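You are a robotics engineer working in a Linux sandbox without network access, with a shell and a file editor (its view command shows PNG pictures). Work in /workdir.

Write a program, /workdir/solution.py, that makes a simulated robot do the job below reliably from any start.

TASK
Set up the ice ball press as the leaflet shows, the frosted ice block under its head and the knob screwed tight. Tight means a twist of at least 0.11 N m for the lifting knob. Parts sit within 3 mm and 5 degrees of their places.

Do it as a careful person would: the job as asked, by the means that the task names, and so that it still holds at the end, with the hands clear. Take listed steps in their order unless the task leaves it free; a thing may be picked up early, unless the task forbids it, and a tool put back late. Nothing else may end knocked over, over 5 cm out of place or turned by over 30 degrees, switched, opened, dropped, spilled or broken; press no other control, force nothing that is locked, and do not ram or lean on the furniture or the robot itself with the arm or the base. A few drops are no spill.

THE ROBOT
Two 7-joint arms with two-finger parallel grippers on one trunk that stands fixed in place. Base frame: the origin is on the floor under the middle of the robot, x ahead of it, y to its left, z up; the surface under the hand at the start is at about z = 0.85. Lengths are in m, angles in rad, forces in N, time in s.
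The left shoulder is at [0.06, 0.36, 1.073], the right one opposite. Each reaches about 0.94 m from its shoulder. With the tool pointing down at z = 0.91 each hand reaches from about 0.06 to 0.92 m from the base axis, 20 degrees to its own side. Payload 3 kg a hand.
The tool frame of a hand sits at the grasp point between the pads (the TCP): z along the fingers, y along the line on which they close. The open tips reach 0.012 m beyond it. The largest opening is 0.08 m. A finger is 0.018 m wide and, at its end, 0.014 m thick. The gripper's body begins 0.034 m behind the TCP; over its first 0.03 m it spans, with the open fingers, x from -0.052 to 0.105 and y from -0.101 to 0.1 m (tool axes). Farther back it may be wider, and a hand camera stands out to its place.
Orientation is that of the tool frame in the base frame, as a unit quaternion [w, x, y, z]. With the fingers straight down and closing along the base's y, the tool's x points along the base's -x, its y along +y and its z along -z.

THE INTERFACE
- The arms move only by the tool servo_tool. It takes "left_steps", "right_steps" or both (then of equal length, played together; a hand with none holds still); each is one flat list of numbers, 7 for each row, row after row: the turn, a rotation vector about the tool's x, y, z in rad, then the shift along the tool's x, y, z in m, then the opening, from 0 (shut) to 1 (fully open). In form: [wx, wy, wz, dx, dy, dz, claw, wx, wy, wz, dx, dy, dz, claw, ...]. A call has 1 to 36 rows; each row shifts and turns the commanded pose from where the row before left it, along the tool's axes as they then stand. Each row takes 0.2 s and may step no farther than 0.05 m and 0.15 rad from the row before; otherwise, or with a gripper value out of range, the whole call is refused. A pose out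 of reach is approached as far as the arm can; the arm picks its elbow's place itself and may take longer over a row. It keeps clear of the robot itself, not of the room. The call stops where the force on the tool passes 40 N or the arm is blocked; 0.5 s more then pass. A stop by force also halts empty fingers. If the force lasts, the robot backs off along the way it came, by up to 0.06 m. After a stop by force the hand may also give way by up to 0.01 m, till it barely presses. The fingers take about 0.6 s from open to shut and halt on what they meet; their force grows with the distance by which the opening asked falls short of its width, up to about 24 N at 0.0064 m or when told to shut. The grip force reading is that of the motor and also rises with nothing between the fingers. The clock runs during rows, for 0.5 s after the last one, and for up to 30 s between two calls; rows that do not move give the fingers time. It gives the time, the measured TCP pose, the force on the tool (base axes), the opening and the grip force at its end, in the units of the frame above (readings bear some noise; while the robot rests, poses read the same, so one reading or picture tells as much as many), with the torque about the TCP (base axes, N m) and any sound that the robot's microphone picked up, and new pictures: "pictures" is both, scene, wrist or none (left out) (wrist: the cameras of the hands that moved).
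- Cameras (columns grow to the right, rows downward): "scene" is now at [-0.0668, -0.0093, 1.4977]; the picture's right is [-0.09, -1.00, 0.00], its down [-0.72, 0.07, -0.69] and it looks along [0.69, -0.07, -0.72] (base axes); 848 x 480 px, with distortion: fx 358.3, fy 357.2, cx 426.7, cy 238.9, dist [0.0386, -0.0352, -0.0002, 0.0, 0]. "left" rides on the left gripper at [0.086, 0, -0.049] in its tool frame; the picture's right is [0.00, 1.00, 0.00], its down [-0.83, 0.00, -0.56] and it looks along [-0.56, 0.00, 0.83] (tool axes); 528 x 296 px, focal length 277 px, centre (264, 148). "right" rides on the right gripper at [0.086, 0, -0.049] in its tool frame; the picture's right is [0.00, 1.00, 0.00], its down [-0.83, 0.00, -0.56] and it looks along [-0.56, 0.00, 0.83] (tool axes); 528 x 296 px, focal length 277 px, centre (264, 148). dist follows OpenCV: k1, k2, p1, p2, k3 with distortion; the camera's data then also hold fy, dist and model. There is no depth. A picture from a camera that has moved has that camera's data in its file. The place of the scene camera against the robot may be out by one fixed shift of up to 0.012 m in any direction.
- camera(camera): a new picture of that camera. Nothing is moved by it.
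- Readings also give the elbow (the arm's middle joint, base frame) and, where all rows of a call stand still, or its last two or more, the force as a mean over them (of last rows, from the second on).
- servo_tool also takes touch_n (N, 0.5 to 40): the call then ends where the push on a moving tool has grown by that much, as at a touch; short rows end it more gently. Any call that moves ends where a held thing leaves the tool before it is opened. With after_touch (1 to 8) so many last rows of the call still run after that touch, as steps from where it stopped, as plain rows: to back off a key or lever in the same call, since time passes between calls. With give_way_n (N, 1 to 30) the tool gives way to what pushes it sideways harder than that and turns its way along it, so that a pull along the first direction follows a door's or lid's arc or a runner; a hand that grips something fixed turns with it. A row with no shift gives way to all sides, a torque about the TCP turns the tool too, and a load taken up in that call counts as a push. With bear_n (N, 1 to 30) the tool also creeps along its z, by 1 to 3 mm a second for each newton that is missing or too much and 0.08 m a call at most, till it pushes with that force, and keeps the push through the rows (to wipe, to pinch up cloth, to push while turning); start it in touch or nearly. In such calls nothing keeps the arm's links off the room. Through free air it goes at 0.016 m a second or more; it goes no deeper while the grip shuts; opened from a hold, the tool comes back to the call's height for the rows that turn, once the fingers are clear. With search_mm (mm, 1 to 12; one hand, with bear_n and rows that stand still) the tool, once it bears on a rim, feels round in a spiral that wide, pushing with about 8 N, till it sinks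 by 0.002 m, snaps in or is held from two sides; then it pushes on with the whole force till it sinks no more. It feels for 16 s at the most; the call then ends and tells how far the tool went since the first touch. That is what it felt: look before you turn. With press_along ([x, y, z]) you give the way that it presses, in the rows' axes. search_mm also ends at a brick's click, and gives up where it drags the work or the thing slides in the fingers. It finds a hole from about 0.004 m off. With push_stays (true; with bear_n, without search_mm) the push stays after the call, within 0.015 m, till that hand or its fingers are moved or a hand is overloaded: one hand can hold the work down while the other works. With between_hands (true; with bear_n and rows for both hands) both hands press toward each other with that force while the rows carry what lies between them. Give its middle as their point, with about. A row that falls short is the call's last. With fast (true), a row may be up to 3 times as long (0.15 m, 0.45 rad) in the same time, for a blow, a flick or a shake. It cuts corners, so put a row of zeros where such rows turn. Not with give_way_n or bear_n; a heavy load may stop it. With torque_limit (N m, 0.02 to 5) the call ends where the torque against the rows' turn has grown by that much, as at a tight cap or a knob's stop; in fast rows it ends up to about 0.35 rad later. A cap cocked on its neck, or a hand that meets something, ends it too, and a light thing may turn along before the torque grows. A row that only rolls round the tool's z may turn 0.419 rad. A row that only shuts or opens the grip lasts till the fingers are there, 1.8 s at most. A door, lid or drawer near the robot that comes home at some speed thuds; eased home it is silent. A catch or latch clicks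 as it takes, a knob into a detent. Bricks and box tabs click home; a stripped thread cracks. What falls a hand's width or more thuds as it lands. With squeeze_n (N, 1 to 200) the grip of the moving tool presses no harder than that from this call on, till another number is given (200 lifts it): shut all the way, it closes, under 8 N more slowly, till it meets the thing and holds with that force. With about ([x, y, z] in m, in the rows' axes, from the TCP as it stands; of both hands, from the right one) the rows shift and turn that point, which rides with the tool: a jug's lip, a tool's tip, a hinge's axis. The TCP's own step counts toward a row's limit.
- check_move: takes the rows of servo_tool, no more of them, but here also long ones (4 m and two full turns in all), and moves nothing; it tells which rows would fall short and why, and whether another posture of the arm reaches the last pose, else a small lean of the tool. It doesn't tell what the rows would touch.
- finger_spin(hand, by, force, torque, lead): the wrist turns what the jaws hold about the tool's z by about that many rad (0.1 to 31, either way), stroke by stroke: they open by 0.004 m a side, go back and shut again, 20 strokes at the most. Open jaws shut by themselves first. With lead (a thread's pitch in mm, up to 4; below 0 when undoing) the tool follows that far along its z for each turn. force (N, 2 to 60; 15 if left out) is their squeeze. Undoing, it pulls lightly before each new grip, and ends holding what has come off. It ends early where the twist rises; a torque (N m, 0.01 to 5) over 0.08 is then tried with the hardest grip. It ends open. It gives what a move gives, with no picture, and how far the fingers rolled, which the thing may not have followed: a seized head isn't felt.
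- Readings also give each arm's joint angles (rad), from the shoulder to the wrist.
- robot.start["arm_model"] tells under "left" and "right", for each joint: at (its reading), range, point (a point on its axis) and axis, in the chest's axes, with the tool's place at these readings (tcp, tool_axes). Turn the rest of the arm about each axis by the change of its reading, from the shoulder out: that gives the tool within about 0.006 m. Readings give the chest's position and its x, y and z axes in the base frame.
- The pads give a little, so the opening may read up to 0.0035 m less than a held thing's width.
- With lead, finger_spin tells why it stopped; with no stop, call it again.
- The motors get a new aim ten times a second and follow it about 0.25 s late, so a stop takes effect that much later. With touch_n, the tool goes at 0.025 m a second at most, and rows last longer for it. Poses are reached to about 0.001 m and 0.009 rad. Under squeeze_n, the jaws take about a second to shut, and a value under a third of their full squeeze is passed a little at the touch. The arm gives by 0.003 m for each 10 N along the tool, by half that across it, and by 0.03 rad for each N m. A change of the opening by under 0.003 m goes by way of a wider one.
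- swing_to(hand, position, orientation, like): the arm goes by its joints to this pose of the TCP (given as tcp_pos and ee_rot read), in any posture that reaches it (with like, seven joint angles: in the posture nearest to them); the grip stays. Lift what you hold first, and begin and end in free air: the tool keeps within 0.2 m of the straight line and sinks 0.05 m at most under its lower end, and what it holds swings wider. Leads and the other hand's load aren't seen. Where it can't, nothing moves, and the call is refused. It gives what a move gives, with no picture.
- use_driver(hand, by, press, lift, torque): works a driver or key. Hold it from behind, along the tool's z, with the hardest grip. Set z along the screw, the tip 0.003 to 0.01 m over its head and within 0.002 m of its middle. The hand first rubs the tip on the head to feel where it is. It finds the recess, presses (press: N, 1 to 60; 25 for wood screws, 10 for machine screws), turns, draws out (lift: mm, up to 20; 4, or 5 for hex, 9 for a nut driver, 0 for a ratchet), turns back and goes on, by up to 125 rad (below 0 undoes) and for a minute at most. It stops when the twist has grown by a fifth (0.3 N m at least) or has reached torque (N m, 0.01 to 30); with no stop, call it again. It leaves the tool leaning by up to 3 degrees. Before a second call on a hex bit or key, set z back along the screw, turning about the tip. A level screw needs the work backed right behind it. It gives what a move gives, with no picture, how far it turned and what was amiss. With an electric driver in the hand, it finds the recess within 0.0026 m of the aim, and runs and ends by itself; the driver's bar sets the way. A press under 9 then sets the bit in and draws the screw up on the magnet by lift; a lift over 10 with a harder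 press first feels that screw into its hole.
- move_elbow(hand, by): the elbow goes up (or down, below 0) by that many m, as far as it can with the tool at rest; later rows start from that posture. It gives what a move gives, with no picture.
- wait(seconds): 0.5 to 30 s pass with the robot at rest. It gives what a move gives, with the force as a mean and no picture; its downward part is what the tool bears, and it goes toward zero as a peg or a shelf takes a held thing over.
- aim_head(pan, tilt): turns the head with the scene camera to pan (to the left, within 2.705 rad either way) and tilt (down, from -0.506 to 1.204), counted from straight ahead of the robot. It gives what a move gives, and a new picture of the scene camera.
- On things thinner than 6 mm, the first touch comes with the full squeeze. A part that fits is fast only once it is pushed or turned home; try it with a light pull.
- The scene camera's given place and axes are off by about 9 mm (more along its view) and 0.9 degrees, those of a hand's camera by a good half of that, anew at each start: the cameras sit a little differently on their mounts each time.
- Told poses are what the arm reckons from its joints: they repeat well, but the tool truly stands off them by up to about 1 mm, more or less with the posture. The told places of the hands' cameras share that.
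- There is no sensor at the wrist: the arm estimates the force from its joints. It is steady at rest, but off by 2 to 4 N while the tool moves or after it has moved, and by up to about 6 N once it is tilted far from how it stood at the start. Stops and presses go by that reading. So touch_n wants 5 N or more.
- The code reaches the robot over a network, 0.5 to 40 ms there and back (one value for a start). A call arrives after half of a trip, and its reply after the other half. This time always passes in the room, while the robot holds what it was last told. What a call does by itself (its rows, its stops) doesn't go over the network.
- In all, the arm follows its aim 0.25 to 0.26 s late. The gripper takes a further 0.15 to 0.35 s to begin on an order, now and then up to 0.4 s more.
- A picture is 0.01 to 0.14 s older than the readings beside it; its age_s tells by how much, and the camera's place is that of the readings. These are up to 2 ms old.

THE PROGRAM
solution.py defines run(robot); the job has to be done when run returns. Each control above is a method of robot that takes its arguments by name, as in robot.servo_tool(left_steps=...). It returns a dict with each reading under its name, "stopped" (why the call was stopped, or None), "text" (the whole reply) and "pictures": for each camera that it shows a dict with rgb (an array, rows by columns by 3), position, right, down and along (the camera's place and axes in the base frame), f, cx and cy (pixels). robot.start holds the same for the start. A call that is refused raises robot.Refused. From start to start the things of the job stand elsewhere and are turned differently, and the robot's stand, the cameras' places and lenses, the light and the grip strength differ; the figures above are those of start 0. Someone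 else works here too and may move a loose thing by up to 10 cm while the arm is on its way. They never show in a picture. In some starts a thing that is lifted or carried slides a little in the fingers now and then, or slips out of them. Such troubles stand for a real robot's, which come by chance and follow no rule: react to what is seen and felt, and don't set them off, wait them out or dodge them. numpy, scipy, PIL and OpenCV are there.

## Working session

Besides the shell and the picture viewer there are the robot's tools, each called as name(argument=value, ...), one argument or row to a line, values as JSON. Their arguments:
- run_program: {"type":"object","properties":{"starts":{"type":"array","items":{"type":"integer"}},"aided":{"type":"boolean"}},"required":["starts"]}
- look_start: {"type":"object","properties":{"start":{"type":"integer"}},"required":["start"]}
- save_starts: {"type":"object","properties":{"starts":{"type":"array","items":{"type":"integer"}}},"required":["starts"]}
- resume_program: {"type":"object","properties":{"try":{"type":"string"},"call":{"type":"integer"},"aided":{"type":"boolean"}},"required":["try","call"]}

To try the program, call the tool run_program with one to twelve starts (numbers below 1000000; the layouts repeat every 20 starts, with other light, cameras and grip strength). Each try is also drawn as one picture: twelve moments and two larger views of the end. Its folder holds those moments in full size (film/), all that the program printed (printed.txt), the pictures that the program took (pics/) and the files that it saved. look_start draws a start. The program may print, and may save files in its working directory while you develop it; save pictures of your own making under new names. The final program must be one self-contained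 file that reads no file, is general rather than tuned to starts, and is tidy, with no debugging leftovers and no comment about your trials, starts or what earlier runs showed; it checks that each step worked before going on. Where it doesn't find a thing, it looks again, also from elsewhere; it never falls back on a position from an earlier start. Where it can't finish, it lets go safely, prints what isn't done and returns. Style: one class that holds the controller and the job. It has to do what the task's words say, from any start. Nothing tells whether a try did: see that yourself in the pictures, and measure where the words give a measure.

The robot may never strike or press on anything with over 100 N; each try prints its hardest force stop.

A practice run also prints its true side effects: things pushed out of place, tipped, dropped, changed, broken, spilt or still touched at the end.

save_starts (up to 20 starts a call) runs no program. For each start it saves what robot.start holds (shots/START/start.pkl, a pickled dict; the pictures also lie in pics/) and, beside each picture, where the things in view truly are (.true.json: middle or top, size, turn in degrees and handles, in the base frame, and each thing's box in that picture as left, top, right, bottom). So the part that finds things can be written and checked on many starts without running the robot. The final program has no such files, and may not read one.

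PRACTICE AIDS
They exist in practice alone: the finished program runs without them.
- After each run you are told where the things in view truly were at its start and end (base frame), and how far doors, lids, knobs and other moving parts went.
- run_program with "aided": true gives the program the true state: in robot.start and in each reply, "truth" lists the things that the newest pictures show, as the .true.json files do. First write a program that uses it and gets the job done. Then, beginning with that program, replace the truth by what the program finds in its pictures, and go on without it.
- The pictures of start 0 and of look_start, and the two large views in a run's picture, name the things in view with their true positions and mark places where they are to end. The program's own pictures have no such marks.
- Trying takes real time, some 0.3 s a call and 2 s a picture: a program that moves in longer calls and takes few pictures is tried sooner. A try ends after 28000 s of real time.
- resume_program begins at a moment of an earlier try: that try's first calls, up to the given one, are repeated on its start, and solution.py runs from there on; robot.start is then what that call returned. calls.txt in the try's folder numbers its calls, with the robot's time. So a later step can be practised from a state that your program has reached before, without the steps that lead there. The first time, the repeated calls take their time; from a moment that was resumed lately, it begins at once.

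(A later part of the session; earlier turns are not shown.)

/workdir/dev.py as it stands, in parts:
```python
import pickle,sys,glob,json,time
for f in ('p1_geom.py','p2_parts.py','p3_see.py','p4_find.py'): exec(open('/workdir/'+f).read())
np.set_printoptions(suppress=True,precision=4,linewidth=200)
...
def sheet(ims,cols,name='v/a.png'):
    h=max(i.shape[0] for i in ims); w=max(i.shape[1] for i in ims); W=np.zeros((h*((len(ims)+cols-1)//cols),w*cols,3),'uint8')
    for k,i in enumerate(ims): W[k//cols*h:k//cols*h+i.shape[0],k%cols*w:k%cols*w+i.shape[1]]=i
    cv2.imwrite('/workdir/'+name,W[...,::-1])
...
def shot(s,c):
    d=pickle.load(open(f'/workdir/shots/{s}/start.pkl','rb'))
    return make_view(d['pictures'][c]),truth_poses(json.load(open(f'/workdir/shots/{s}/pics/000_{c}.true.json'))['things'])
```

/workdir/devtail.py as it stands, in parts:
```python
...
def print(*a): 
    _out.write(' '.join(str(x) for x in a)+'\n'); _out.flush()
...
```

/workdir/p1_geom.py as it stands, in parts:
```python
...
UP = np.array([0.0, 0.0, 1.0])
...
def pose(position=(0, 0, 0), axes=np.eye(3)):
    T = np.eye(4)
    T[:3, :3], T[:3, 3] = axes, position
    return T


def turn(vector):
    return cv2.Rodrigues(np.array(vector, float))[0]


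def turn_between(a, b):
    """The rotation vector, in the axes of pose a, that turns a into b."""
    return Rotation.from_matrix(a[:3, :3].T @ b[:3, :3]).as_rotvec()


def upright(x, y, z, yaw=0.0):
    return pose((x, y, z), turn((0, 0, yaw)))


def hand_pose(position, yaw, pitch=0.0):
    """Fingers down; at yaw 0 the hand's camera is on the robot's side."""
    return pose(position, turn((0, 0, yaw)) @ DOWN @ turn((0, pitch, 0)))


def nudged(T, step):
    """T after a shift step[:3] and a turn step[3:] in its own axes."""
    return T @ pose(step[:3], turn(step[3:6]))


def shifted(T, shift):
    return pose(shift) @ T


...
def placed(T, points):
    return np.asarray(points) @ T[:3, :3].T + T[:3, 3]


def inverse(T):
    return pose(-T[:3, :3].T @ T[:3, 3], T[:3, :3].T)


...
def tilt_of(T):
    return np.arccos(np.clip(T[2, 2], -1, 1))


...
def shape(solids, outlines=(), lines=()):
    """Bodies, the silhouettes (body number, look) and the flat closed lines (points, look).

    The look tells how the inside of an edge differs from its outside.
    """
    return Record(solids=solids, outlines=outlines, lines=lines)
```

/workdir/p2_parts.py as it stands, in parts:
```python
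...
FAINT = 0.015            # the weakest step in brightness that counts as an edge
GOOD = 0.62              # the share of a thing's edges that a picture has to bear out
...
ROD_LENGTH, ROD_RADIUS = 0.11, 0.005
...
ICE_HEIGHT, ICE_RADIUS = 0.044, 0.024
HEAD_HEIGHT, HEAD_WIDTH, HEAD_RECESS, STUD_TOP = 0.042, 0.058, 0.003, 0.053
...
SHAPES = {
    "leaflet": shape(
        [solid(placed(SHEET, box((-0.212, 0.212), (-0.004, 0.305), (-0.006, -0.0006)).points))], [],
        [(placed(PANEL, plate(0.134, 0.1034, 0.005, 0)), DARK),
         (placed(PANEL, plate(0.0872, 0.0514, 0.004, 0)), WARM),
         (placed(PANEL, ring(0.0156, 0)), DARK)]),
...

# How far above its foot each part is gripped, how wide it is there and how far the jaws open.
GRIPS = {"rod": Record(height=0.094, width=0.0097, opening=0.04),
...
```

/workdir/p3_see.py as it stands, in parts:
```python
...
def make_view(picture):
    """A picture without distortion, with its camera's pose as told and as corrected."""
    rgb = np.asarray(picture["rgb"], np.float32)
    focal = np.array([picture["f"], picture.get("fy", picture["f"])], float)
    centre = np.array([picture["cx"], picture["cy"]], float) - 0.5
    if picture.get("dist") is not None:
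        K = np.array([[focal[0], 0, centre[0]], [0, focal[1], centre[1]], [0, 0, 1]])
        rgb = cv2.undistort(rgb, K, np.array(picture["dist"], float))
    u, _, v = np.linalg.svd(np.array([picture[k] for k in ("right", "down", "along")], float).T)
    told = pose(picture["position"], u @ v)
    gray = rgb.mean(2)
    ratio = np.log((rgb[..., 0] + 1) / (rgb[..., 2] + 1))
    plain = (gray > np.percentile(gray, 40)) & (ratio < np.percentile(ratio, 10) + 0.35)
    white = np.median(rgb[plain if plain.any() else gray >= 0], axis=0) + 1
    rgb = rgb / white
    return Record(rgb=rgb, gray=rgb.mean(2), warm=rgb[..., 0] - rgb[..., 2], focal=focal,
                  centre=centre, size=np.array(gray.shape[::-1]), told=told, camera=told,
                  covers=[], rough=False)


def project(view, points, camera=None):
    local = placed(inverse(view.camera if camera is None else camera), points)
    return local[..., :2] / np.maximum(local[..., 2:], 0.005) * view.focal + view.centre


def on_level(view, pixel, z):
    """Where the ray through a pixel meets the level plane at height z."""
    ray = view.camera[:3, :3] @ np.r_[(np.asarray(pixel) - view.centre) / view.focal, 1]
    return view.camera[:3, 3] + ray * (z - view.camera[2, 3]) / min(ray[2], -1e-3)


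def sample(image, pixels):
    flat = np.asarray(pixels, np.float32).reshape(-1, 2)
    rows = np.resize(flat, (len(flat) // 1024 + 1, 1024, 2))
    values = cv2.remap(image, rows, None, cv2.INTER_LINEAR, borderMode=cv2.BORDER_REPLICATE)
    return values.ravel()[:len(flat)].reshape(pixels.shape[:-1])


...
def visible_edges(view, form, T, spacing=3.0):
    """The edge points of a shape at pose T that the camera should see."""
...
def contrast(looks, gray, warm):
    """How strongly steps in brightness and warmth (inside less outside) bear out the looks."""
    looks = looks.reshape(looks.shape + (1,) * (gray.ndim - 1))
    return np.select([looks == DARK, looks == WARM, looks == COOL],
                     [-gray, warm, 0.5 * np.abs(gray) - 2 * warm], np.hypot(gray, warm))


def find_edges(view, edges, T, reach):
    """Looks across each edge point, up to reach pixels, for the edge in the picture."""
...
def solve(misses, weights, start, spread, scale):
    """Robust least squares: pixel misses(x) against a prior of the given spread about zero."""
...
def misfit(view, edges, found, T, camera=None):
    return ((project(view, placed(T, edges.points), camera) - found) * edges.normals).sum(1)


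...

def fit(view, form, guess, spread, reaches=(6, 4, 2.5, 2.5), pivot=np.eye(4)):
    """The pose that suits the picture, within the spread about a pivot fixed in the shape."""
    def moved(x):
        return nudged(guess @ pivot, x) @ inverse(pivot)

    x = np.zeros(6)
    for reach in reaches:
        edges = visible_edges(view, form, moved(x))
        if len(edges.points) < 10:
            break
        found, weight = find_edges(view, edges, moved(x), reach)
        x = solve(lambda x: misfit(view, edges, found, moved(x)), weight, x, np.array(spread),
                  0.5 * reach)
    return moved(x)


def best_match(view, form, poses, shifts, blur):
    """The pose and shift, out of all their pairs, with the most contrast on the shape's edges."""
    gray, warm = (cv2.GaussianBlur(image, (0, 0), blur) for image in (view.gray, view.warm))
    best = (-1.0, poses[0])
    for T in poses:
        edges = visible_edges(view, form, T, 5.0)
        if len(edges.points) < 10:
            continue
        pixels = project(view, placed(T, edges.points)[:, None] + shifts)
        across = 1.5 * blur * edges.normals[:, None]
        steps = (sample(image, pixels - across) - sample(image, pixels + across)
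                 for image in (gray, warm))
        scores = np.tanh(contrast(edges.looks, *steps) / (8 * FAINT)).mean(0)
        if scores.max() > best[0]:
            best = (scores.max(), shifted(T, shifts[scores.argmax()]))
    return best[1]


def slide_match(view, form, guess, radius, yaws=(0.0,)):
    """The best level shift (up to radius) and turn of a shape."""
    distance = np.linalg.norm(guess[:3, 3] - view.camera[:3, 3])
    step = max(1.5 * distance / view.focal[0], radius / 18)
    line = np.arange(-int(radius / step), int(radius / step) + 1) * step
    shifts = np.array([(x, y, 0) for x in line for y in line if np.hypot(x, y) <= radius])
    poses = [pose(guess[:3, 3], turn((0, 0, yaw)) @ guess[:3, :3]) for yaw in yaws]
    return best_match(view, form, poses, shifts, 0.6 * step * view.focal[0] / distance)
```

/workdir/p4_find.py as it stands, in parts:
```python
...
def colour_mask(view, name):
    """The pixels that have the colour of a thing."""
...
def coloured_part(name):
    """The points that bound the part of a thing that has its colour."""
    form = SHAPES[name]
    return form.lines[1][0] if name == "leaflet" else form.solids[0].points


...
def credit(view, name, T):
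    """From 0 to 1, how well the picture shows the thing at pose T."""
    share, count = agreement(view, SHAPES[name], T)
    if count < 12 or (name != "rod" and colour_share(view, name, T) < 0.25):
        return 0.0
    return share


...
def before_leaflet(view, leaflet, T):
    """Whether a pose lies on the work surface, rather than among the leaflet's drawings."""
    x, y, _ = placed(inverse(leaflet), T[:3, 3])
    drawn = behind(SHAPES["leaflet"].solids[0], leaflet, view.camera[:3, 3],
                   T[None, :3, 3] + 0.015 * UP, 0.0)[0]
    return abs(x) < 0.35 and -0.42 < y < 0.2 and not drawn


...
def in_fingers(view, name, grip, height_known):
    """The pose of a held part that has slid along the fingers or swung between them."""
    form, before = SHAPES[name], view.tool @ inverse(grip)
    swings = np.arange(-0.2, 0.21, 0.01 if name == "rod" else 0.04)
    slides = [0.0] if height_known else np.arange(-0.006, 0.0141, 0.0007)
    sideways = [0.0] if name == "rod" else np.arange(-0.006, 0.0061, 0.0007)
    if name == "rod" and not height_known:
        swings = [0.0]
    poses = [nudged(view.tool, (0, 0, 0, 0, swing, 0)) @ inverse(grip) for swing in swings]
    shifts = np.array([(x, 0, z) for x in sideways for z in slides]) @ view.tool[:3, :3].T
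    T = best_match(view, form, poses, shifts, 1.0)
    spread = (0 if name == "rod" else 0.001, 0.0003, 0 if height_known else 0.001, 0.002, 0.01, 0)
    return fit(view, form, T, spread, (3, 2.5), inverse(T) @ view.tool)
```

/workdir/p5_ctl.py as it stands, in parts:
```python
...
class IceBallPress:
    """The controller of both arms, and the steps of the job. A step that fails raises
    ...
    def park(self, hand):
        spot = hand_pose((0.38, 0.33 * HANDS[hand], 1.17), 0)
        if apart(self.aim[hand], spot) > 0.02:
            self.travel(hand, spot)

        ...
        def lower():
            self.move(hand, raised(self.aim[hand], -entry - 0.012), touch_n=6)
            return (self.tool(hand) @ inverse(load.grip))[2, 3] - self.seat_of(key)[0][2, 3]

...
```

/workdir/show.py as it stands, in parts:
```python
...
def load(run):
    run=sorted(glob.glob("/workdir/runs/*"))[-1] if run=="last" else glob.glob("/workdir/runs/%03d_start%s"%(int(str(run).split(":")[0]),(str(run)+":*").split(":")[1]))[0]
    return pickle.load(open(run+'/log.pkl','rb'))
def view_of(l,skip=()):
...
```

```bash
cd /workdir && for r in 014_start7 014_start8 012_start2; do tail -n 7 runs/$r/calls.txt | tr '\n' ';'; echo; done; grep -n "servo_tool" runs/014_start8/dev.txt | tail -3; cat > t7.py <<'E'
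exec(open('/workdir/show.py').read())
ims=[]
for r in ('14:7','14:8','12:2'):
    L=load(r)
    for l in L[-3:]:
        rd=l['read']; print(r,l['call'],l['hand'],rd['left_tcp_pos'],rd['left_grip_width'],rd['left_finger_force'],rd['time'])
    l=[l for l in L if l['hand']=='left'][-1]
    ims.append(np.array(l['pic']['rgb']))
sheet(ims,3)
E
python3 t7.py
```

```text
69 94.1 s camera;70 95.5 s servo_tool;71 96.6 s servo_tool;72 97.7 s wait;73 97.7 s camera;74 99.1 s servo_tool;75 100.2 s servo_tool;
43 59.7 s camera;44 61.1 s servo_tool;45 62.2 s servo_tool;46 63.2 s wait;47 63.2 s camera;48 64.6 s servo_tool;49 65.7 s servo_tool;
46 66.2 s wait;47 66.3 s camera;48 67.7 s servo_tool;49 68.8 s servo_tool;50 71.3 s servo_tool;51 72.3 s wait;52 72.3 s camera;
14:7 66 left [0.4771, 0.2457, 0.9912] 0.0394 0.1 90.0
14:7 69 left [0.4778, 0.2453, 0.952] 0.0394 0.1 94.1
14:7 73 scene [0.4776, 0.2455, 0.9913] 0.0 19.6 97.7
14:8 40 left [0.4677, 0.2179, 0.991] 0.0399 0.2 55.8
14:8 43 left [0.4662, 0.2207, 0.9516] 0.0399 0.0 59.7
14:8 47 scene [0.4658, 0.2209, 0.9915] 0.0 16.9 63.2
12:2 43 left [0.5994, 0.2321, 0.9531] 0.04 0.1 62.5
12:2 47 scene [0.5999, 0.2325, 0.9931] 0.0 20.4 66.2
12:2 52 scene [0.3803, 0.3293, 1.1699] 0.02 0.0 72.3
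```

View /workdir/v/a.png

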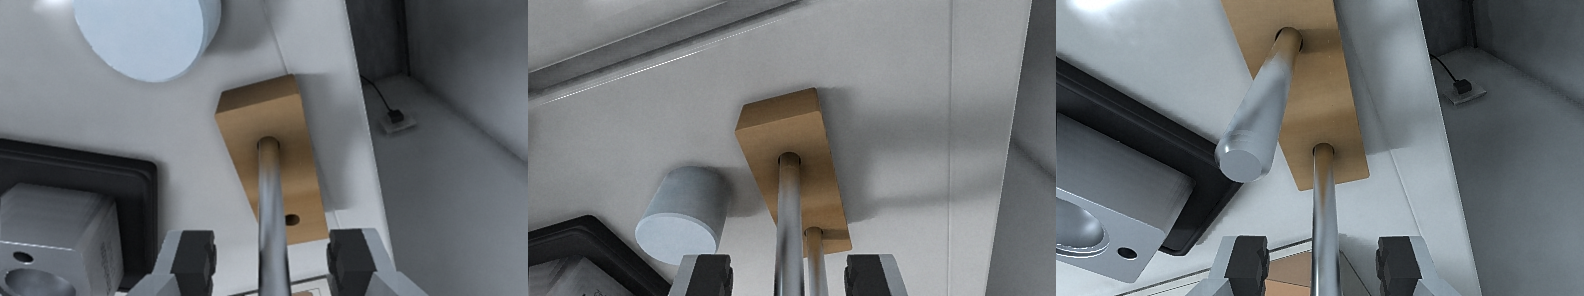

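```bash
cd /workdir
cp p5_ctl.py p5_v2.py
python3 - <<'E'
import pickle,numpy as np
d=pickle.load(open('/workdir/shots/0/start.pkl','rb'))
m=d['arm_model']['left']
print(m.keys() if hasattr(m,'keys') else type(m))
print(str(m)[:1500])
E
cat p1_geom.py p2_parts.py p3_see.py p4_find.py p5_ctl.py > solution.py
cat >> solution.py <<'E'
def run(robot):
    c=IceBallPress(robot); c.things['leaflet']=upright(.7,-.07,.85,-1.5)
    c.park('right')
    def chk(hand,poses):
        rows=[];a=c.aim[hand]
        for T in poses:
            rows+=[*turn_between(a,T),*placed(inverse(a),T[:3,3]),.5];a=T
        return robot.check_move(**{hand+'_steps':[float(x) for x in rows]})
    r=chk('left',[hand_pose((.5,.2,1.0),-1.5),hand_pose((.5,.2,1.0),-3),hand_pose((.5,.2,.93),-3,1.5)]); print({k:v for k,v in r.items() if k!='pictures'})
    r=chk('left',[hand_pose((.5,.2,1.0),0)]); print(r['text'])
    for pos in ((.45,.1),(.62,.1),(.45,-.12),(.62,-.12)):
      for p in (1.55,1.0,.5,-.5,-1.0):
        s=''
        for yaw in np.arange(-3.6,1.3,.4):
            r=chk('left',[hand_pose((*pos,1.05),yaw/2),hand_pose((*pos,1.0),yaw),hand_pose((*pos,.95),yaw,p/2),hand_pose((*pos,.89),yaw,p)])
            s+='x' if 'short' in r['text'] and 'no row' not in r['text'].lower() else '.'
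        print(pos,p,s)
    print(r['text'])
    print(hand_pose((0,0,0),0,.5)[:3,:3].round(2))
E
```

```text
dict_keys(['at', 'range', 'point', 'axis', 'slides', 'tcp', 'tool_axes'])
{'at': [0.23667, 0.02566, 0.0925, 1.8017, -0.00227, 1.31406, 0.32917], 'range': [[-2.86234, 2.86234], [-1.72788, 1.72788], [-2.86234, 2.86234], [0.10472, 3.03687], [-2.86234, 2.86234], [-0.57596, 3.12414], [-3.64774, 2.07694]], 'point': [[0.06, 0.36, 0.0], [0.06, 0.36, 0.0], [0.0679, 0.3581, 0.3159], [0.1459, 0.3314, 0.3138], [0.5172, 0.2045, 0.2961], [0.5172, 0.2045, 0.2961], [0.6005, 0.176, 0.1892]], 'axis': [[0.0, 0.0, -1.0], [0.2345, 0.9721, 0.0], [-0.025, 0.006, -0.9997], [0.3233, 0.9463, -0.0024], [-0.9151, 0.3133, 0.2537], [0.3238, 0.9461, -0.0003], [-0.0001, 0.0003, 1.0]], 'slides': [False, False, False, False, False, False, False], 'tcp': [0.6005, 0.176, 0.0892], 'tool_axes': [[-1.0, 0.0005, -0.0001], [0.0005, 1.0, -0.0003], [0.0001, -0.0003, -1.0]]}
```

run_program(
  starts=[0],
  aided=true,
)

```text
start 0: the program ran to its end; ended at 8 s after 263 calls; force stops 0; side effects: none; picture: runs/015_start0/film.png
truly, at the start (base frame, m): ice press base middle [0.567, -0.059, 0.878], turned -78.0 degrees; guide rod middle [0.563, 0.139, 0.913], turned -77.0 degrees; guide rod middle [0.621, 0.152, 0.913], turned -77.0 degrees; frosted ice block middle [0.447, 0.078, 0.872], turned -124.0 degrees; press head middle [0.629, -0.23, 0.876], turned -89.0 degrees; lifting knob middle [0.495, -0.196, 0.865], turned 86.0 degrees; rod holder middle [0.592, 0.145, 0.865], turned -77.0 degrees; mug middle [0.448, -0.5, 0.957], turned -120.0 degrees; kettle lid middle [0.709, -0.565, 1.125], turned to -0.0 degrees (shut 0.0, open 82.0); leaflet middle [0.792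, -0.068, 0.983], turned -86.0 degrees; kettle middle [0.708, -0.593, 1.024], turned -90.0 degrees; kettle base middle [0.708, -0.562, 0.921], turned -90.0 degrees; kettle switch middle [0.611, -0.617, 0.948], turned to 0.0 degrees (shut 0.0, open 14.0)
truly, at the end (base frame, m): ice press base middle [0.567, -0.059, 0.878], turned -78.0 degrees; guide rod middle [0.563, 0.139, 0.913], turned -77.0 degrees; guide rod middle [0.621, 0.152, 0.913], turned -77.0 degrees; frosted ice block middle [0.447, 0.078, 0.872], turned -124.0 degrees; press head middle [0.629, -0.23, 0.876], turned -89.0 degrees; lifting knob middle [0.495, -0.196, 0.865], turned 86.0 degrees; mug middle [0.448, -0.5, 0.957], turned -120.0 degrees; rod holder middle [0.592, 0.145, 0.865], turned -77.0 degrees; leaflet middle [0.792, -0.068, 0.983], turned -86.0 degrees; kettle switch middle [0.611, -0.617, 0.948], turned to 0.0 degrees (shut 0.0, open 14.0)
truly, parts that move: kettle lid turns from 0 (shut) to 82 (open) degrees: -0 at the start, -0 to -0 on the way, -0 at the end; kettle switch turns from 0 (shut) to 14 (open) degrees: 0 at the start, 0 to 0 on the way, 0 at the end
[0.563, 0.139, 0.913], 'size': [0.01, 0.01, 0.11], 'yaw': -77.0, 'tilt': 0, 'foot_top_z': [0.858, 0.968]}, {'name': 'guide rod', 'centre': [0.621, 0.152, 0.913], 'size': [0.01, 0.01, 0.11], 'yaw': -77.0, 'tilt': 0, 'foot_top_z': [0.858, 0.968]}, {'name': 'frosted ice block', 'centre': [0.447, 0.078, 0.872], 'size': [0.048, 0.048, 0.044], 'yaw': -124.0, 'tilt': 0, 'foot_top_z': [0.85, 0.894]}, {'name': 'press head', 'centre': [0.629, -0.23, 0.876], 'size': [0.098, 0.058, 0.053], 'yaw': -89.0, 'tilt': 0, 'foot_top_z': [0.85, 0.903]}, {'name': 'lifting knob', 'centre': [0.495, -0.196, 0.865], 'size': [0.036, 0.036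, 0.03], 'yaw': 86.0, 'tilt': 0, 'foot_top_z': [0.85, 0.88]}, {'name': 'mug', 'centre': [0.448, -0.5, 0.957], 'size': [0.116, 0.078, 0.095], 'yaw': -120.0, 'tilt': 0, 'foot_top_z': [0.91, 1.005], 'handles': [[0.421, -0.546, 0.965]]}, {'name': 'rod holder', 'centre': [0.592, 0.145, 0.865], 'size': [0.044, 0.11, 0.03], 'yaw': -77.0, 'tilt': 0, 'foot_top_z': [0.85, 0.88]}, {'name': 'leaflet', 'centre': [0.792, -0.068, 0.983], 'size': [0.42, 0.193, 0.265], 'yaw': -86.0, 'tilt': 0, 'foot_top_z': [0.85, 1.115]}, {'name': 'kettle lid', 'centre': [0.709, -0.565, 1.125], 'handles': [[0.708, -0.549, 1.148]], 'moves': 'turns', 'axis': [1.0, 0.0, 0.0], 'pivot': [0.708, -0.624, 1.125], 'now': -0.0, 'shut_open': [0.0, 82.0]}, {'name': 'kettle switch', 'centre': [0.611, -0.617, 0.948], 'handles': [[0.607, -0.62, 0.952]], 'moves': 'turns', 'axis': [0.5, -0.87, 0.0], 'pivot': [0.645, -0.598, 0.948], 'now': 0.0, 'shut_open': [0.0, 14.0]}]}
every row is in reach
(0.45, 0.1) 1.55 x............
(0.45, 0.1) 1.0 .............
(0.45, 0.1) 0.5 .............
(0.45, 0.1) -0.5 .............
(0.45, 0.1) -1.0 .............
(0.62, 0.1) 1.55 x.....xxxxx..
(0.62, 0.1) 1.0 .......xxx...
(0.62, 0.1) 0.5 .............
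(0.62, 0.1) -0.5 .............
(0.62, 0.1) -1.0 xx...........
(0.45, -0.12) 1.55 ...xxxxxxx...
(0.45, -0.12) 1.0 ....x.xx.....
(0.45, -0.12) 0.5 .............
(0.45, -0.12) -0.5 .............
(0.45, -0.12) -1.0 x...........x
(0.62, -0.12) 1.55 ....xxxxxxx..
(0.62, -0.12) 1.0 ....xxxxxxx..
(0.62, -0.12) 0.5 ......xxxx...
(0.62, -0.12) -0.5 xx...........
(0.62, -0.12) -1.0 xxx.........x
left hand would fall short: row 4 (row 4: the arm is stretched; short by 0.019 m and 0.157 rad; no clear posture reaches the last pose from here; it does with the tool turned by [-0.105, -0.262, -0.436] rad about the base axes)
[[-0.88  0.   -0.48]
 [ 0.    1.    0.  ]
 [ 0.48  0.   -0.88]]
```

```bash
cd /workdir; cat > t7.py <<'E'
exec(open('/workdir/show.py').read())
ims=[];sc=[]
for r in ('12:0','12:3','12:5'):
    L=load(r); best=None
    for i,l in enumerate(L):
        tr=[t for t in l['truth'] or [] if t['name']=='guide rod' and t['tilt']>60]
        if not tr: continue
        v=view_of(l); p=project(v,np.array(tr[0]['centre']))
        if l['hand']=='scene': s=(l,p)
        else:
            d=np.linalg.norm(p-(264,130))
            if best is None or d<best[0]: best=(d,i)
    print(r,best)
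    ims.append(np.array(L[best[1]]['pic']['rgb']))
    p=s[1].astype(int); sc.append(cv2.resize(np.array(s[0]['pic']['rgb'])[p[1]-49:p[1]+49,p[0]-88:p[0]+88],(528,296),interpolation=cv2.INTER_CUBIC))
sheet(ims+sc,3)
P=[]
for s in range(20):
    v,th=shot(s,'scene'); lf=[T for n,T in th if n=='leaflet'][0]
    P+=[placed(inverse(lf),T[:3,3]) for n,T in th if n in('ice','knob','head','holder')]
P=np.array(P); print(P.min(0),P.max(0),np.percentile(P[:,1],[5,10,25]),cv2.__version__)
E
python3 t7.py
```

```text
12:0 (np.float64(144.01871624269577), 33)
12:3 (np.float64(40.405954938116075), 36)
12:5 (np.float64(51.56341238352586), 27)Traceback (most recent call last):
  File "/workdir/t7.py", line 19, in <module>
    v,th=shot(s,'scene'); lf=[T for n,T in th if n=='leaflet'][0]
                             ~~~~~~~~~~~~~~~~~~~~~~~~~~~~~~~~~^^^
IndexError: list index out of range
```

View /workdir/v/a.png

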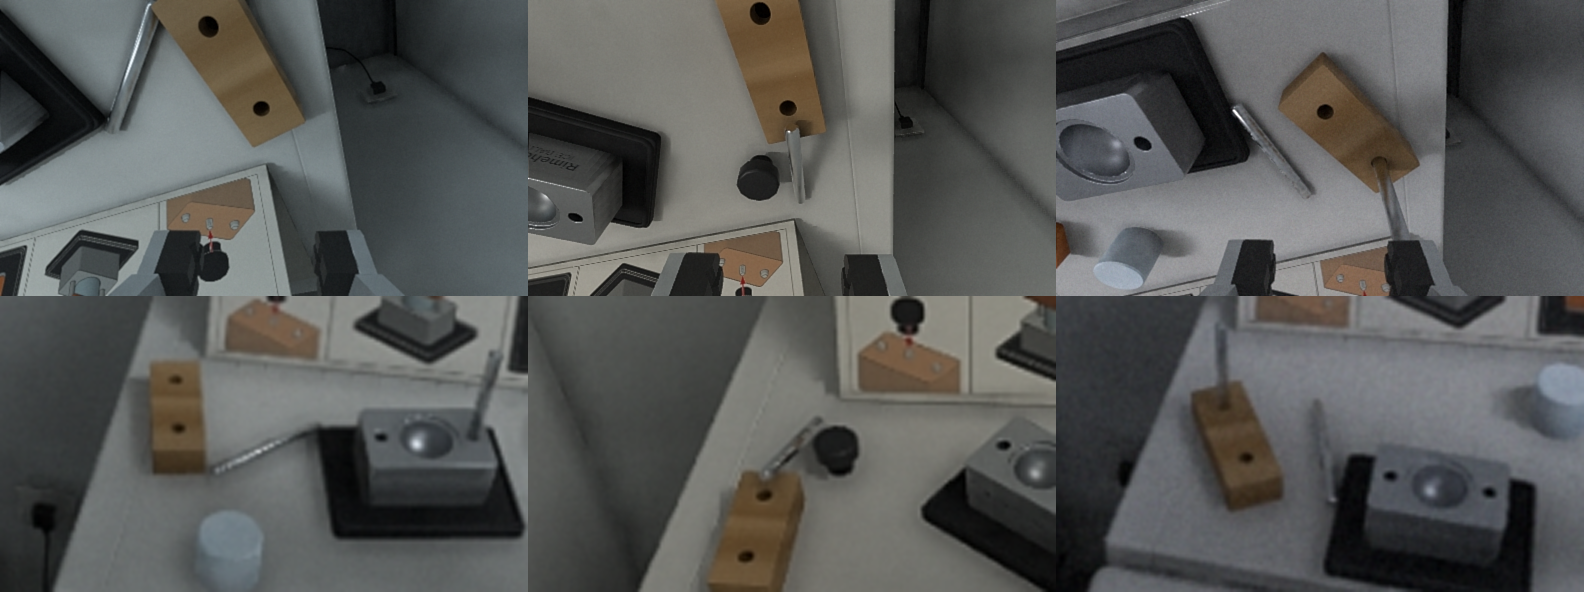

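```bash
cd /workdir && python3 - <<'E'
import re
s=open('p3_see.py').read()
i=s.index('def fit('); j=s.index('def best_match(')
s=s[:i]+'''def fit(views, form, guess, spread, reaches=(6, 4, 2.5, 2.5), pivot=np.eye(4)):
    """The pose that suits the pictures, within the spread about a pivot fixed in the shape."""
    def moved(x):
        return nudged(guess @ pivot, x) @ inverse(pivot)

    x = np.zeros(6)
    for reach in reaches:
        seen = [(view, visible_edges(view, form, moved(x))) for view in views]
        seen = [(view, edges, *find_edges(view, edges, moved(x), reach))
                for view, edges in seen if len(edges.points) >= 10]
        if not seen:
            break
        x = solve(lambda x: np.concatenate([misfit(*s[:3], moved(x)) for s in seen]),
                  np.concatenate([s[3] for s in seen]), x, np.array(spread), 0.5 * reach)
    return moved(x)


'''+s[j:]
open('p3_see.py','w').write(s)
for f in ('p4_find.py','p5_ctl.py'):
    s=open(f).read(); s=re.sub(r'(?<![a-z_])fit\(view,','fit([view],',s); open(f,'w').write(s)
E
cat > p4b_fallen.py <<'E'


# ---------------------------------------------------------------- finding parts that have fallen

def outline_of(view, points):
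    pixels = np.clip(project(view, points), -4000, 4000)
    return cv2.convexHull(pixels.round().astype(np.int32))


def grain_of(view, distance):
    """Which way the lines of a picture run (as doubled angles), leaving out known things' edges."""
    down, right = np.gradient(cv2.GaussianBlur(view.gray, (0, 0), 0.7))
    unknown = np.ones(view.gray.shape, np.float32)
    for body, T in view.covers:
        points, heights = placed(T, body.points), body.points[:, 2]
        if T is view.tool or body is SHAPES["leaflet"].solids[0]:
            cv2.fillConvexPoly(unknown, outline_of(view, points), 0)
        for part in (points, points[heights > heights.mean()], points[heights < heights.mean()]):
            cv2.polylines(unknown, [outline_of(view, part)], True, 0, 7)
    strength = unknown / (right ** 2 + down ** 2 + (2 * FAINT) ** 2)
    blur = 0.6 * ROD_RADIUS * view.focal[0] / distance
    return [cv2.GaussianBlur(field * strength, (0, 0), blur)
            for field in (right ** 2 - down ** 2, 2 * right * down)]


def streak_scores(view, grain, middles, axis):
    """How much a picture looks like a rod along the axis through each of the middles."""
    stations = np.r_[-0.075, -0.065, np.linspace(-0.05, 0.05, 11), 0.065, 0.075]
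    pixels = project(view, middles[:, None] + stations[:, None] * axis)
    angle = 2 * np.arctan2(*(pixels[:, -1] - pixels[:, 0]).T[::-1])[:, None]
    lined = -sample(grain[0], pixels) * np.cos(angle) - sample(grain[1], pixels) * np.sin(angle)
    lined *= np.all((pixels > 0) & (pixels < view.size - 1), axis=2)
    return lined[:, 2:-2].mean(1) - 0.75 * np.maximum(lined[:, [0, 1, -2, -1]], 0).mean(1)


def rod_matches(views, middles, directions):
    """For each middle, the best score of a rod there and its axis, out of some (yaw, slope)."""
    grains = [grain_of(view, np.linalg.norm(middles.mean(0) - view.camera[:3, 3])) for view in views]
    axes = np.array([turn((0, 0, yaw)) @ turn((0, -slope, 0))[:, 0] for yaw, slope in directions])
    scores = np.array([np.mean([streak_scores(view, grain, middles, axis)
                                for view, grain in zip(views, grains)], axis=0) for axis in axes])
    return scores.max(0), axes[scores.argmax(0)]


def along_axis(middle, axis, name):
    """A pose of a round part with this middle and axis; its y is level."""
    across = np.cross(UP, axis) if abs(axis[2]) < 0.999 else np.array([0.0, 1.0, 0.0])
    across /= np.linalg.norm(across)
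    return pose(middle, np.c_[np.cross(across, axis), across, axis]) @ pose(-MIDDLES[name])


def lattice(*lines):
    return np.stack(np.meshgrid(*lines), axis=-1).reshape(-1, len(lines))


def suspects(view, name, leaflet):
    """Rough poses, the likeliest first, where an overview may show a lost part."""
    if name == "rod":
        middles = placed(leaflet, lattice(np.arange(-0.3, 0.3, 0.003), np.arange(-0.44, 0.03, 0.003), [0.01]))
        scores, axes = rod_matches([view], middles, lattice(np.arange(0, np.pi, 0.06), [0.0]))
        found = []
        while len(found) < 3 and scores.max() > 0.15:
            best = scores.argmax()
            found.append(along_axis(middles[best], axes[best], name))
            scores[np.linalg.norm(middles - middles[best], axis=1) < 0.05] = 0
        return found
    found = []
    for pixel, area in patches(view, name):
        T = pose(on_level(view, pixel, leaflet[2, 3] + 0.022) - MIDDLES[name])
        share = area / (cv2.contourArea(outline_of(view, placed(T, coloured_part(name)))) + 1)
        if 0.25 < share < 2.5 and before_leaflet(view, leaflet, T):
            found.append((abs(np.log(share)), T))
    return [T for _, T in sorted(found, key=lambda pair: pair[0])[:3]]


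def patches(view, name):
    """The middles and areas of the patches with a part's colour, but for known things like it."""
    mask = colour_mask(view, name).astype(np.uint8)
    for body, T in view.covers:
        if T is view.tool or body is SHAPES["leaflet"].solids[0] or (
                name == "knob" and body is SHAPES["base"].solids[0]):
            cv2.fillConvexPoly(mask, outline_of(view, placed(T, body.points)), 0)
    mask = cv2.morphologyEx(mask, cv2.MORPH_OPEN, np.ones((5, 5)))
    _, _, stats, centres = cv2.connectedComponentsWithStats(mask)
    return list(zip(centres[1:], stats[1:, cv2.CC_STAT_AREA]))


def resolve_rod(views, guess, table):
    """The pose of a lying or leaning rod from views on both sides of it, or None."""
    middle, axis = placed(guess, MIDDLES["rod"]), guess[:3, 2]
    for step, count, swing in ((0.003, 8, 0.07), (0.001, 4, 0.02)):
        yaw, slope = np.arctan2(axis[1], axis[0]), np.arcsin(axis[2])
        line = step * np.arange(-count, count + 1)
        middles = middle + lattice(line, line, line)
        middles = middles[middles[:, 2] > table + ROD_RADIUS - 0.002]
        scores, axes = rod_matches(views, middles, lattice(
            yaw + swing * np.arange(-3, 4), slope + swing * np.arange(-count, count + 1)))
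        middle, axis = middles[scores.argmax()], axes[scores.argmax()]
    if middle[2] < table + ROD_RADIUS + 0.0035 and abs(axis[2]) < 0.055:
        middle[2], axis = table + ROD_RADIUS, axis * (1, 1, 0) / np.hypot(*axis[:2])
    return along_axis(middle, axis, "rod") if scores.max() > 0.25 else None


def resolve_part(views, name, guess):
    """The pose of a part that may have come to rest on any side, from two views, or None."""
    rays = []
    for view in views:
        expected = project(view, placed(guess, MIDDLES[name]))
        near = [(area / (40 + np.linalg.norm(pixel - expected)) ** 2, *pixel)
                for pixel, area in patches(view, name)]
        if not near:
            return None
        ray = on_level(view, max(near)[1:], 0.0) - view.camera[:3, 3]
        rays.append((np.eye(3) - np.outer(ray, ray) / (ray @ ray), view.camera[:3, 3]))
    middle = np.linalg.solve(sum(P for P, _ in rays), sum(P @ eye for P, eye in rays))
    quarter = np.pi / 2
    sides = {"ice": [(0, 0, 0), (quarter, 0, 0)],
             "knob": [(0, 0, 0), (quarter, 0, 0), (np.pi, 0, 0)],
             "head": [(0, 0, 0), (quarter, 0, 0), (0, quarter, 0), (np.pi, 0, 0)]}[name]
    form, pivot = SHAPES[name], pose(MIDDLES[name])
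    line = np.arange(-0.009, 0.0091, 0.0015)
    best = (0.0, None)
    for side in sides:
        starts = [pose(middle, turn((0, 0, yaw)) @ turn(side)) @ inverse(pivot)
                  for yaw in np.arange(0, 2 * np.pi, np.pi / 12)]
        for first in range(0, 24, 4):
            T = best_match(views, form, starts[first:first + 4], lattice(line, line, line[2:-2:2]), 2.0)
            T = fit(views, form, T, (0.01,) * 3 + (0.15,) * 3, (10, 6, 4, 2.5, 2.5), pivot)
            score = np.mean([credit(view, name, T) for view in views]) + 0.03 * (tilt_of(T) < 0.1)
            if score > best[0]:
                best = (score, T)
    return best[1] if best[0] > GOOD else None
E
python3 - <<'E'
s=open('/workdir/p3_see.py').read()
i=s.index('def best_match('); j=s.index('def slide_match(')
s=s[:i]+'''def best_match(views, form, poses, shifts, blur):
    """The pose and shift, out of all their pairs, with the most contrast on the shape's edges."""
    scores = np.zeros((len(poses), len(shifts)))
    for view in views:
        gray, warm = (cv2.GaussianBlur(image, (0, 0), blur) for image in (view.gray, view.warm))
        for row, T in zip(scores, poses):
            edges = visible_edges(view, form, T, 5.0)
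            if len(edges.points) >= 10:
                pixels = project(view, placed(T, edges.points)[:, None] + shifts)
                across = 1.5 * blur * edges.normals[:, None]
                steps = (sample(image, pixels - across) - sample(image, pixels + across)
                         for image in (gray, warm))
                row += np.tanh(contrast(edges.looks, *steps) / (8 * FAINT)).mean(0)
    row, column = np.unravel_index(scores.argmax(), scores.shape)
    return shifted(poses[row], shifts[column])


'''+s[j:].replace('best_match(view,','best_match([view],')
s=s.replace("covers=[], rough=False)","covers=[], tool=None, rough=False)")
open('/workdir/p3_see.py','w').write(s)
s=open('/workdir/p4_find.py').read().replace('best_match(view,','best_match([view],'); open('/workdir/p4_find.py','w').write(s)
s=open('/workdir/p2_parts.py').read()
s=s.replace('''# How far above its foot''','''MIDDLES = {"rod": ROD_LENGTH / 2 * UP, "ice": ICE_HEIGHT / 2 * UP, "head": HEAD_HEIGHT / 2 * UP,
           "knob": 0.02 * UP}

# How far above its foot''')
open('/workdir/p2_parts.py','w').write(s)
E
sed -i "s/'p4_find.py')/'p4_find.py','p4b_fallen.py')/" dev.py; sed -i 's/p4_find.py p5/p4_find.py p4b_fallen.py p5/' build.sh
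cat > t11.py <<'E'
exec(open('/workdir/show.py').read())
for r in ('12:0','12:3','12:5'):
    L=load(r)
    for i,l in enumerate(L):
        tr=[t for t in l['truth'] or [] if t['name']=='guide rod' and t['tilt']>60]
        if not tr or l['hand']=='scene': continue
        lost='rod 1' if r=='12:5' else 'rod 2'
        v=view_of(l,[lost]); t0=time.time(); S=suspects(v,'rod',l['things']['leaflet'])
        g=grain_of(v,.25)
        print(r,i,project(v,np.array(tr[0]['centre'])).round(),[(((placed(T,MIDDLES['rod'])-tr[0]['centre'])*1000).round()[:2].tolist(),streak_scores(v,g,placed(T,MIDDLES['rod'])[None],T[:3,2])[0].round(2).item()) for T in S],round(time.time()-t0,1))
E
python3 t11.py
```

```text
12:0 26 [130.  74.] [([15.0, -1.0], 0.56), ([132.0, 135.0], 0.45), ([42.0, 138.0], 0.37)] 2.0
12:0 30 [103.  96.] [([-3.0, 1.0], 0.52), ([87.0, 137.0], 0.39), ([98.0, 23.0], 0.32)] 2.0
12:0 33 [131.  75.] [([15.0, -1.0], 0.56), ([135.0, 136.0], 0.45), ([42.0, 138.0], 0.37)] 2.0
12:0 35 [106.  99.] [([8.0, 7.0], 0.52), ([87.0, 137.0], 0.38), ([36.0, 138.0], 0.33)] 2.0
12:0 38 [128.  74.] [([2.0, 13.0], 0.57), ([135.0, 136.0], 0.46), ([84.0, 137.0], 0.37)] 2.0
12:0 40 [104.  98.] [([-3.0, 1.0], 0.53), ([87.0, 137.0], 0.4), ([36.0, 138.0], 0.33)] 2.0
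12:3 26 [268. 172.] [([4.0, -122.0], 0.44), ([-1.0, -2.0], 0.3), ([49.0, 46.0], 0.23)] 1.8
12:3 28 [268. 207.] [([-3.0, -120.0], 0.45), ([6.0, 22.0], 0.28), ([94.0, 10.0], 0.19)] 1.9
12:3 31 [268. 172.] [([-3.0, -120.0], 0.43), ([-10.0, -3.0], 0.3), ([46.0, 46.0], 0.23)] 1.8
12:3 33 [269. 205.] [([-3.0, -120.0], 0.45), ([12.0, 20.0], 0.27), ([94.0, 10.0], 0.18)] 1.9
12:3 36 [268. 170.] [([4.0, -122.0], 0.44), ([6.0, 22.0], 0.3), ([52.0, 46.0], 0.23)] 2.0
12:3 38 [269. 207.] [([-3.0, -120.0], 0.45), ([6.0, 22.0], 0.27), ([85.0, 4.0], 0.19)] 1.9
12:5 22 [219. 156.] [([-13.0, 7.0], 0.6), ([89.0, 140.0], 0.45), ([-41.0, 142.0], 0.42)] 2.0
12:5 24 [211. 186.] [([-13.0, 7.0], 0.65), ([86.0, 140.0], 0.41), ([-63.0, -8.0], 0.37)] 2.1
12:5 27 [219. 155.] [([-13.0, 7.0], 0.6), ([92.0, 140.0], 0.44), ([-124.0, -52.0], 0.4)] 2.1
12:5 29 [211. 185.] [([-13.0, 7.0], 0.65), ([89.0, 140.0], 0.43), ([-124.0, -28.0], 0.38)] 2.2
12:5 32 [219. 155.] [([-13.0, 7.0], 0.61), ([92.0, 140.0], 0.45), ([-124.0, -52.0], 0.41)] 2.1
12:5 36 [213. 184.] [([-13.0, 7.0], 0.65), ([89.0, 140.0], 0.43), ([-63.0, -8.0], 0.39)] 2.2
```

```bash
cd /workdir && python3 - <<'E'
s=open('p4b_fallen.py').read()
i=s.index('    strength = unknown /'); j=s.index('def streak_scores')
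s=s[:i]+'''    blur = 0.7 * ROD_RADIUS * view.focal[0] / distance
    slope = right + 1j * down
    slope *= unknown * np.abs(slope) / (np.abs(slope) ** 2 + (2 * FAINT) ** 2)

    def spread(field):
        return cv2.GaussianBlur(field.real, (0, 0), blur) + 1j * cv2.GaussianBlur(field.imag, (0, 0), blur)

    def doubled(field):
        return field ** 2 / (np.abs(field) + 1e-9)

    # A lone edge, whose slopes all point one way, cancels out.
    grain = spread(doubled(slope)) - doubled(spread(slope))
    return grain.real.astype(np.float32), grain.imag.astype(np.float32)


'''+s[j:]
s=s.replace("scores.max() > 0.15","scores.max() > 0.1")
open('p4b_fallen.py','w').write(s)
E
python3 t11.py | awk 'NR%2==1'; cat > t7.py <<'E'
exec(open('/workdir/show.py').read())
ims=[]
for r,i,lost in (('12:0',30,'rod 2'),('12:3',36,'rod 2'),('12:5',27,'rod 1')):
    l=load(r)[i]; v=view_of(l,[lost]); g=grain_of(v,.25); m=np.clip(np.hypot(*g)*350,0,255).astype('uint8')
    ims.append(np.dstack([m]*3))
sheet(ims,3)
E
python3 t7.py
```

```text
12:0 26 [130.  74.] [([5.0, 4.0], 0.49), ([104.0, 14.0], 0.22), ([-35.0, 36.0], 0.13)] 2.2
12:0 33 [131.  75.] [([5.0, 4.0], 0.51), ([-35.0, 36.0], 0.15), ([40.0, -33.0], 0.15)] 2.1
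12:0 38 [128.  74.] [([5.0, 4.0], 0.51), ([-35.0, 36.0], 0.17), ([40.0, -33.0], 0.17)] 2.1
12:3 26 [268. 172.] [([7.0, -2.0], 0.29), ([49.0, 46.0], 0.21), ([59.0, -7.0], 0.15)] 2.0
12:3 31 [268. 172.] [([7.0, -2.0], 0.29), ([52.0, 46.0], 0.21), ([59.0, -7.0], 0.14)] 2.0
12:3 36 [268. 170.] [([7.0, -2.0], 0.27), ([52.0, 46.0], 0.21), ([59.0, -7.0], 0.15)] 2.0
12:5 22 [219. 156.] [([-4.0, 8.0], 0.53), ([-49.0, 105.0], 0.2), ([46.0, 20.0], 0.2)] 2.1
12:5 27 [219. 155.] [([-4.0, 8.0], 0.55), ([46.0, 20.0], 0.21), ([-112.0, -78.0], 0.19)] 2.1
12:5 32 [219. 155.] [([-4.0, 8.0], 0.56), ([46.0, 20.0], 0.21), ([-46.0, 106.0], 0.19)] 2.1
```

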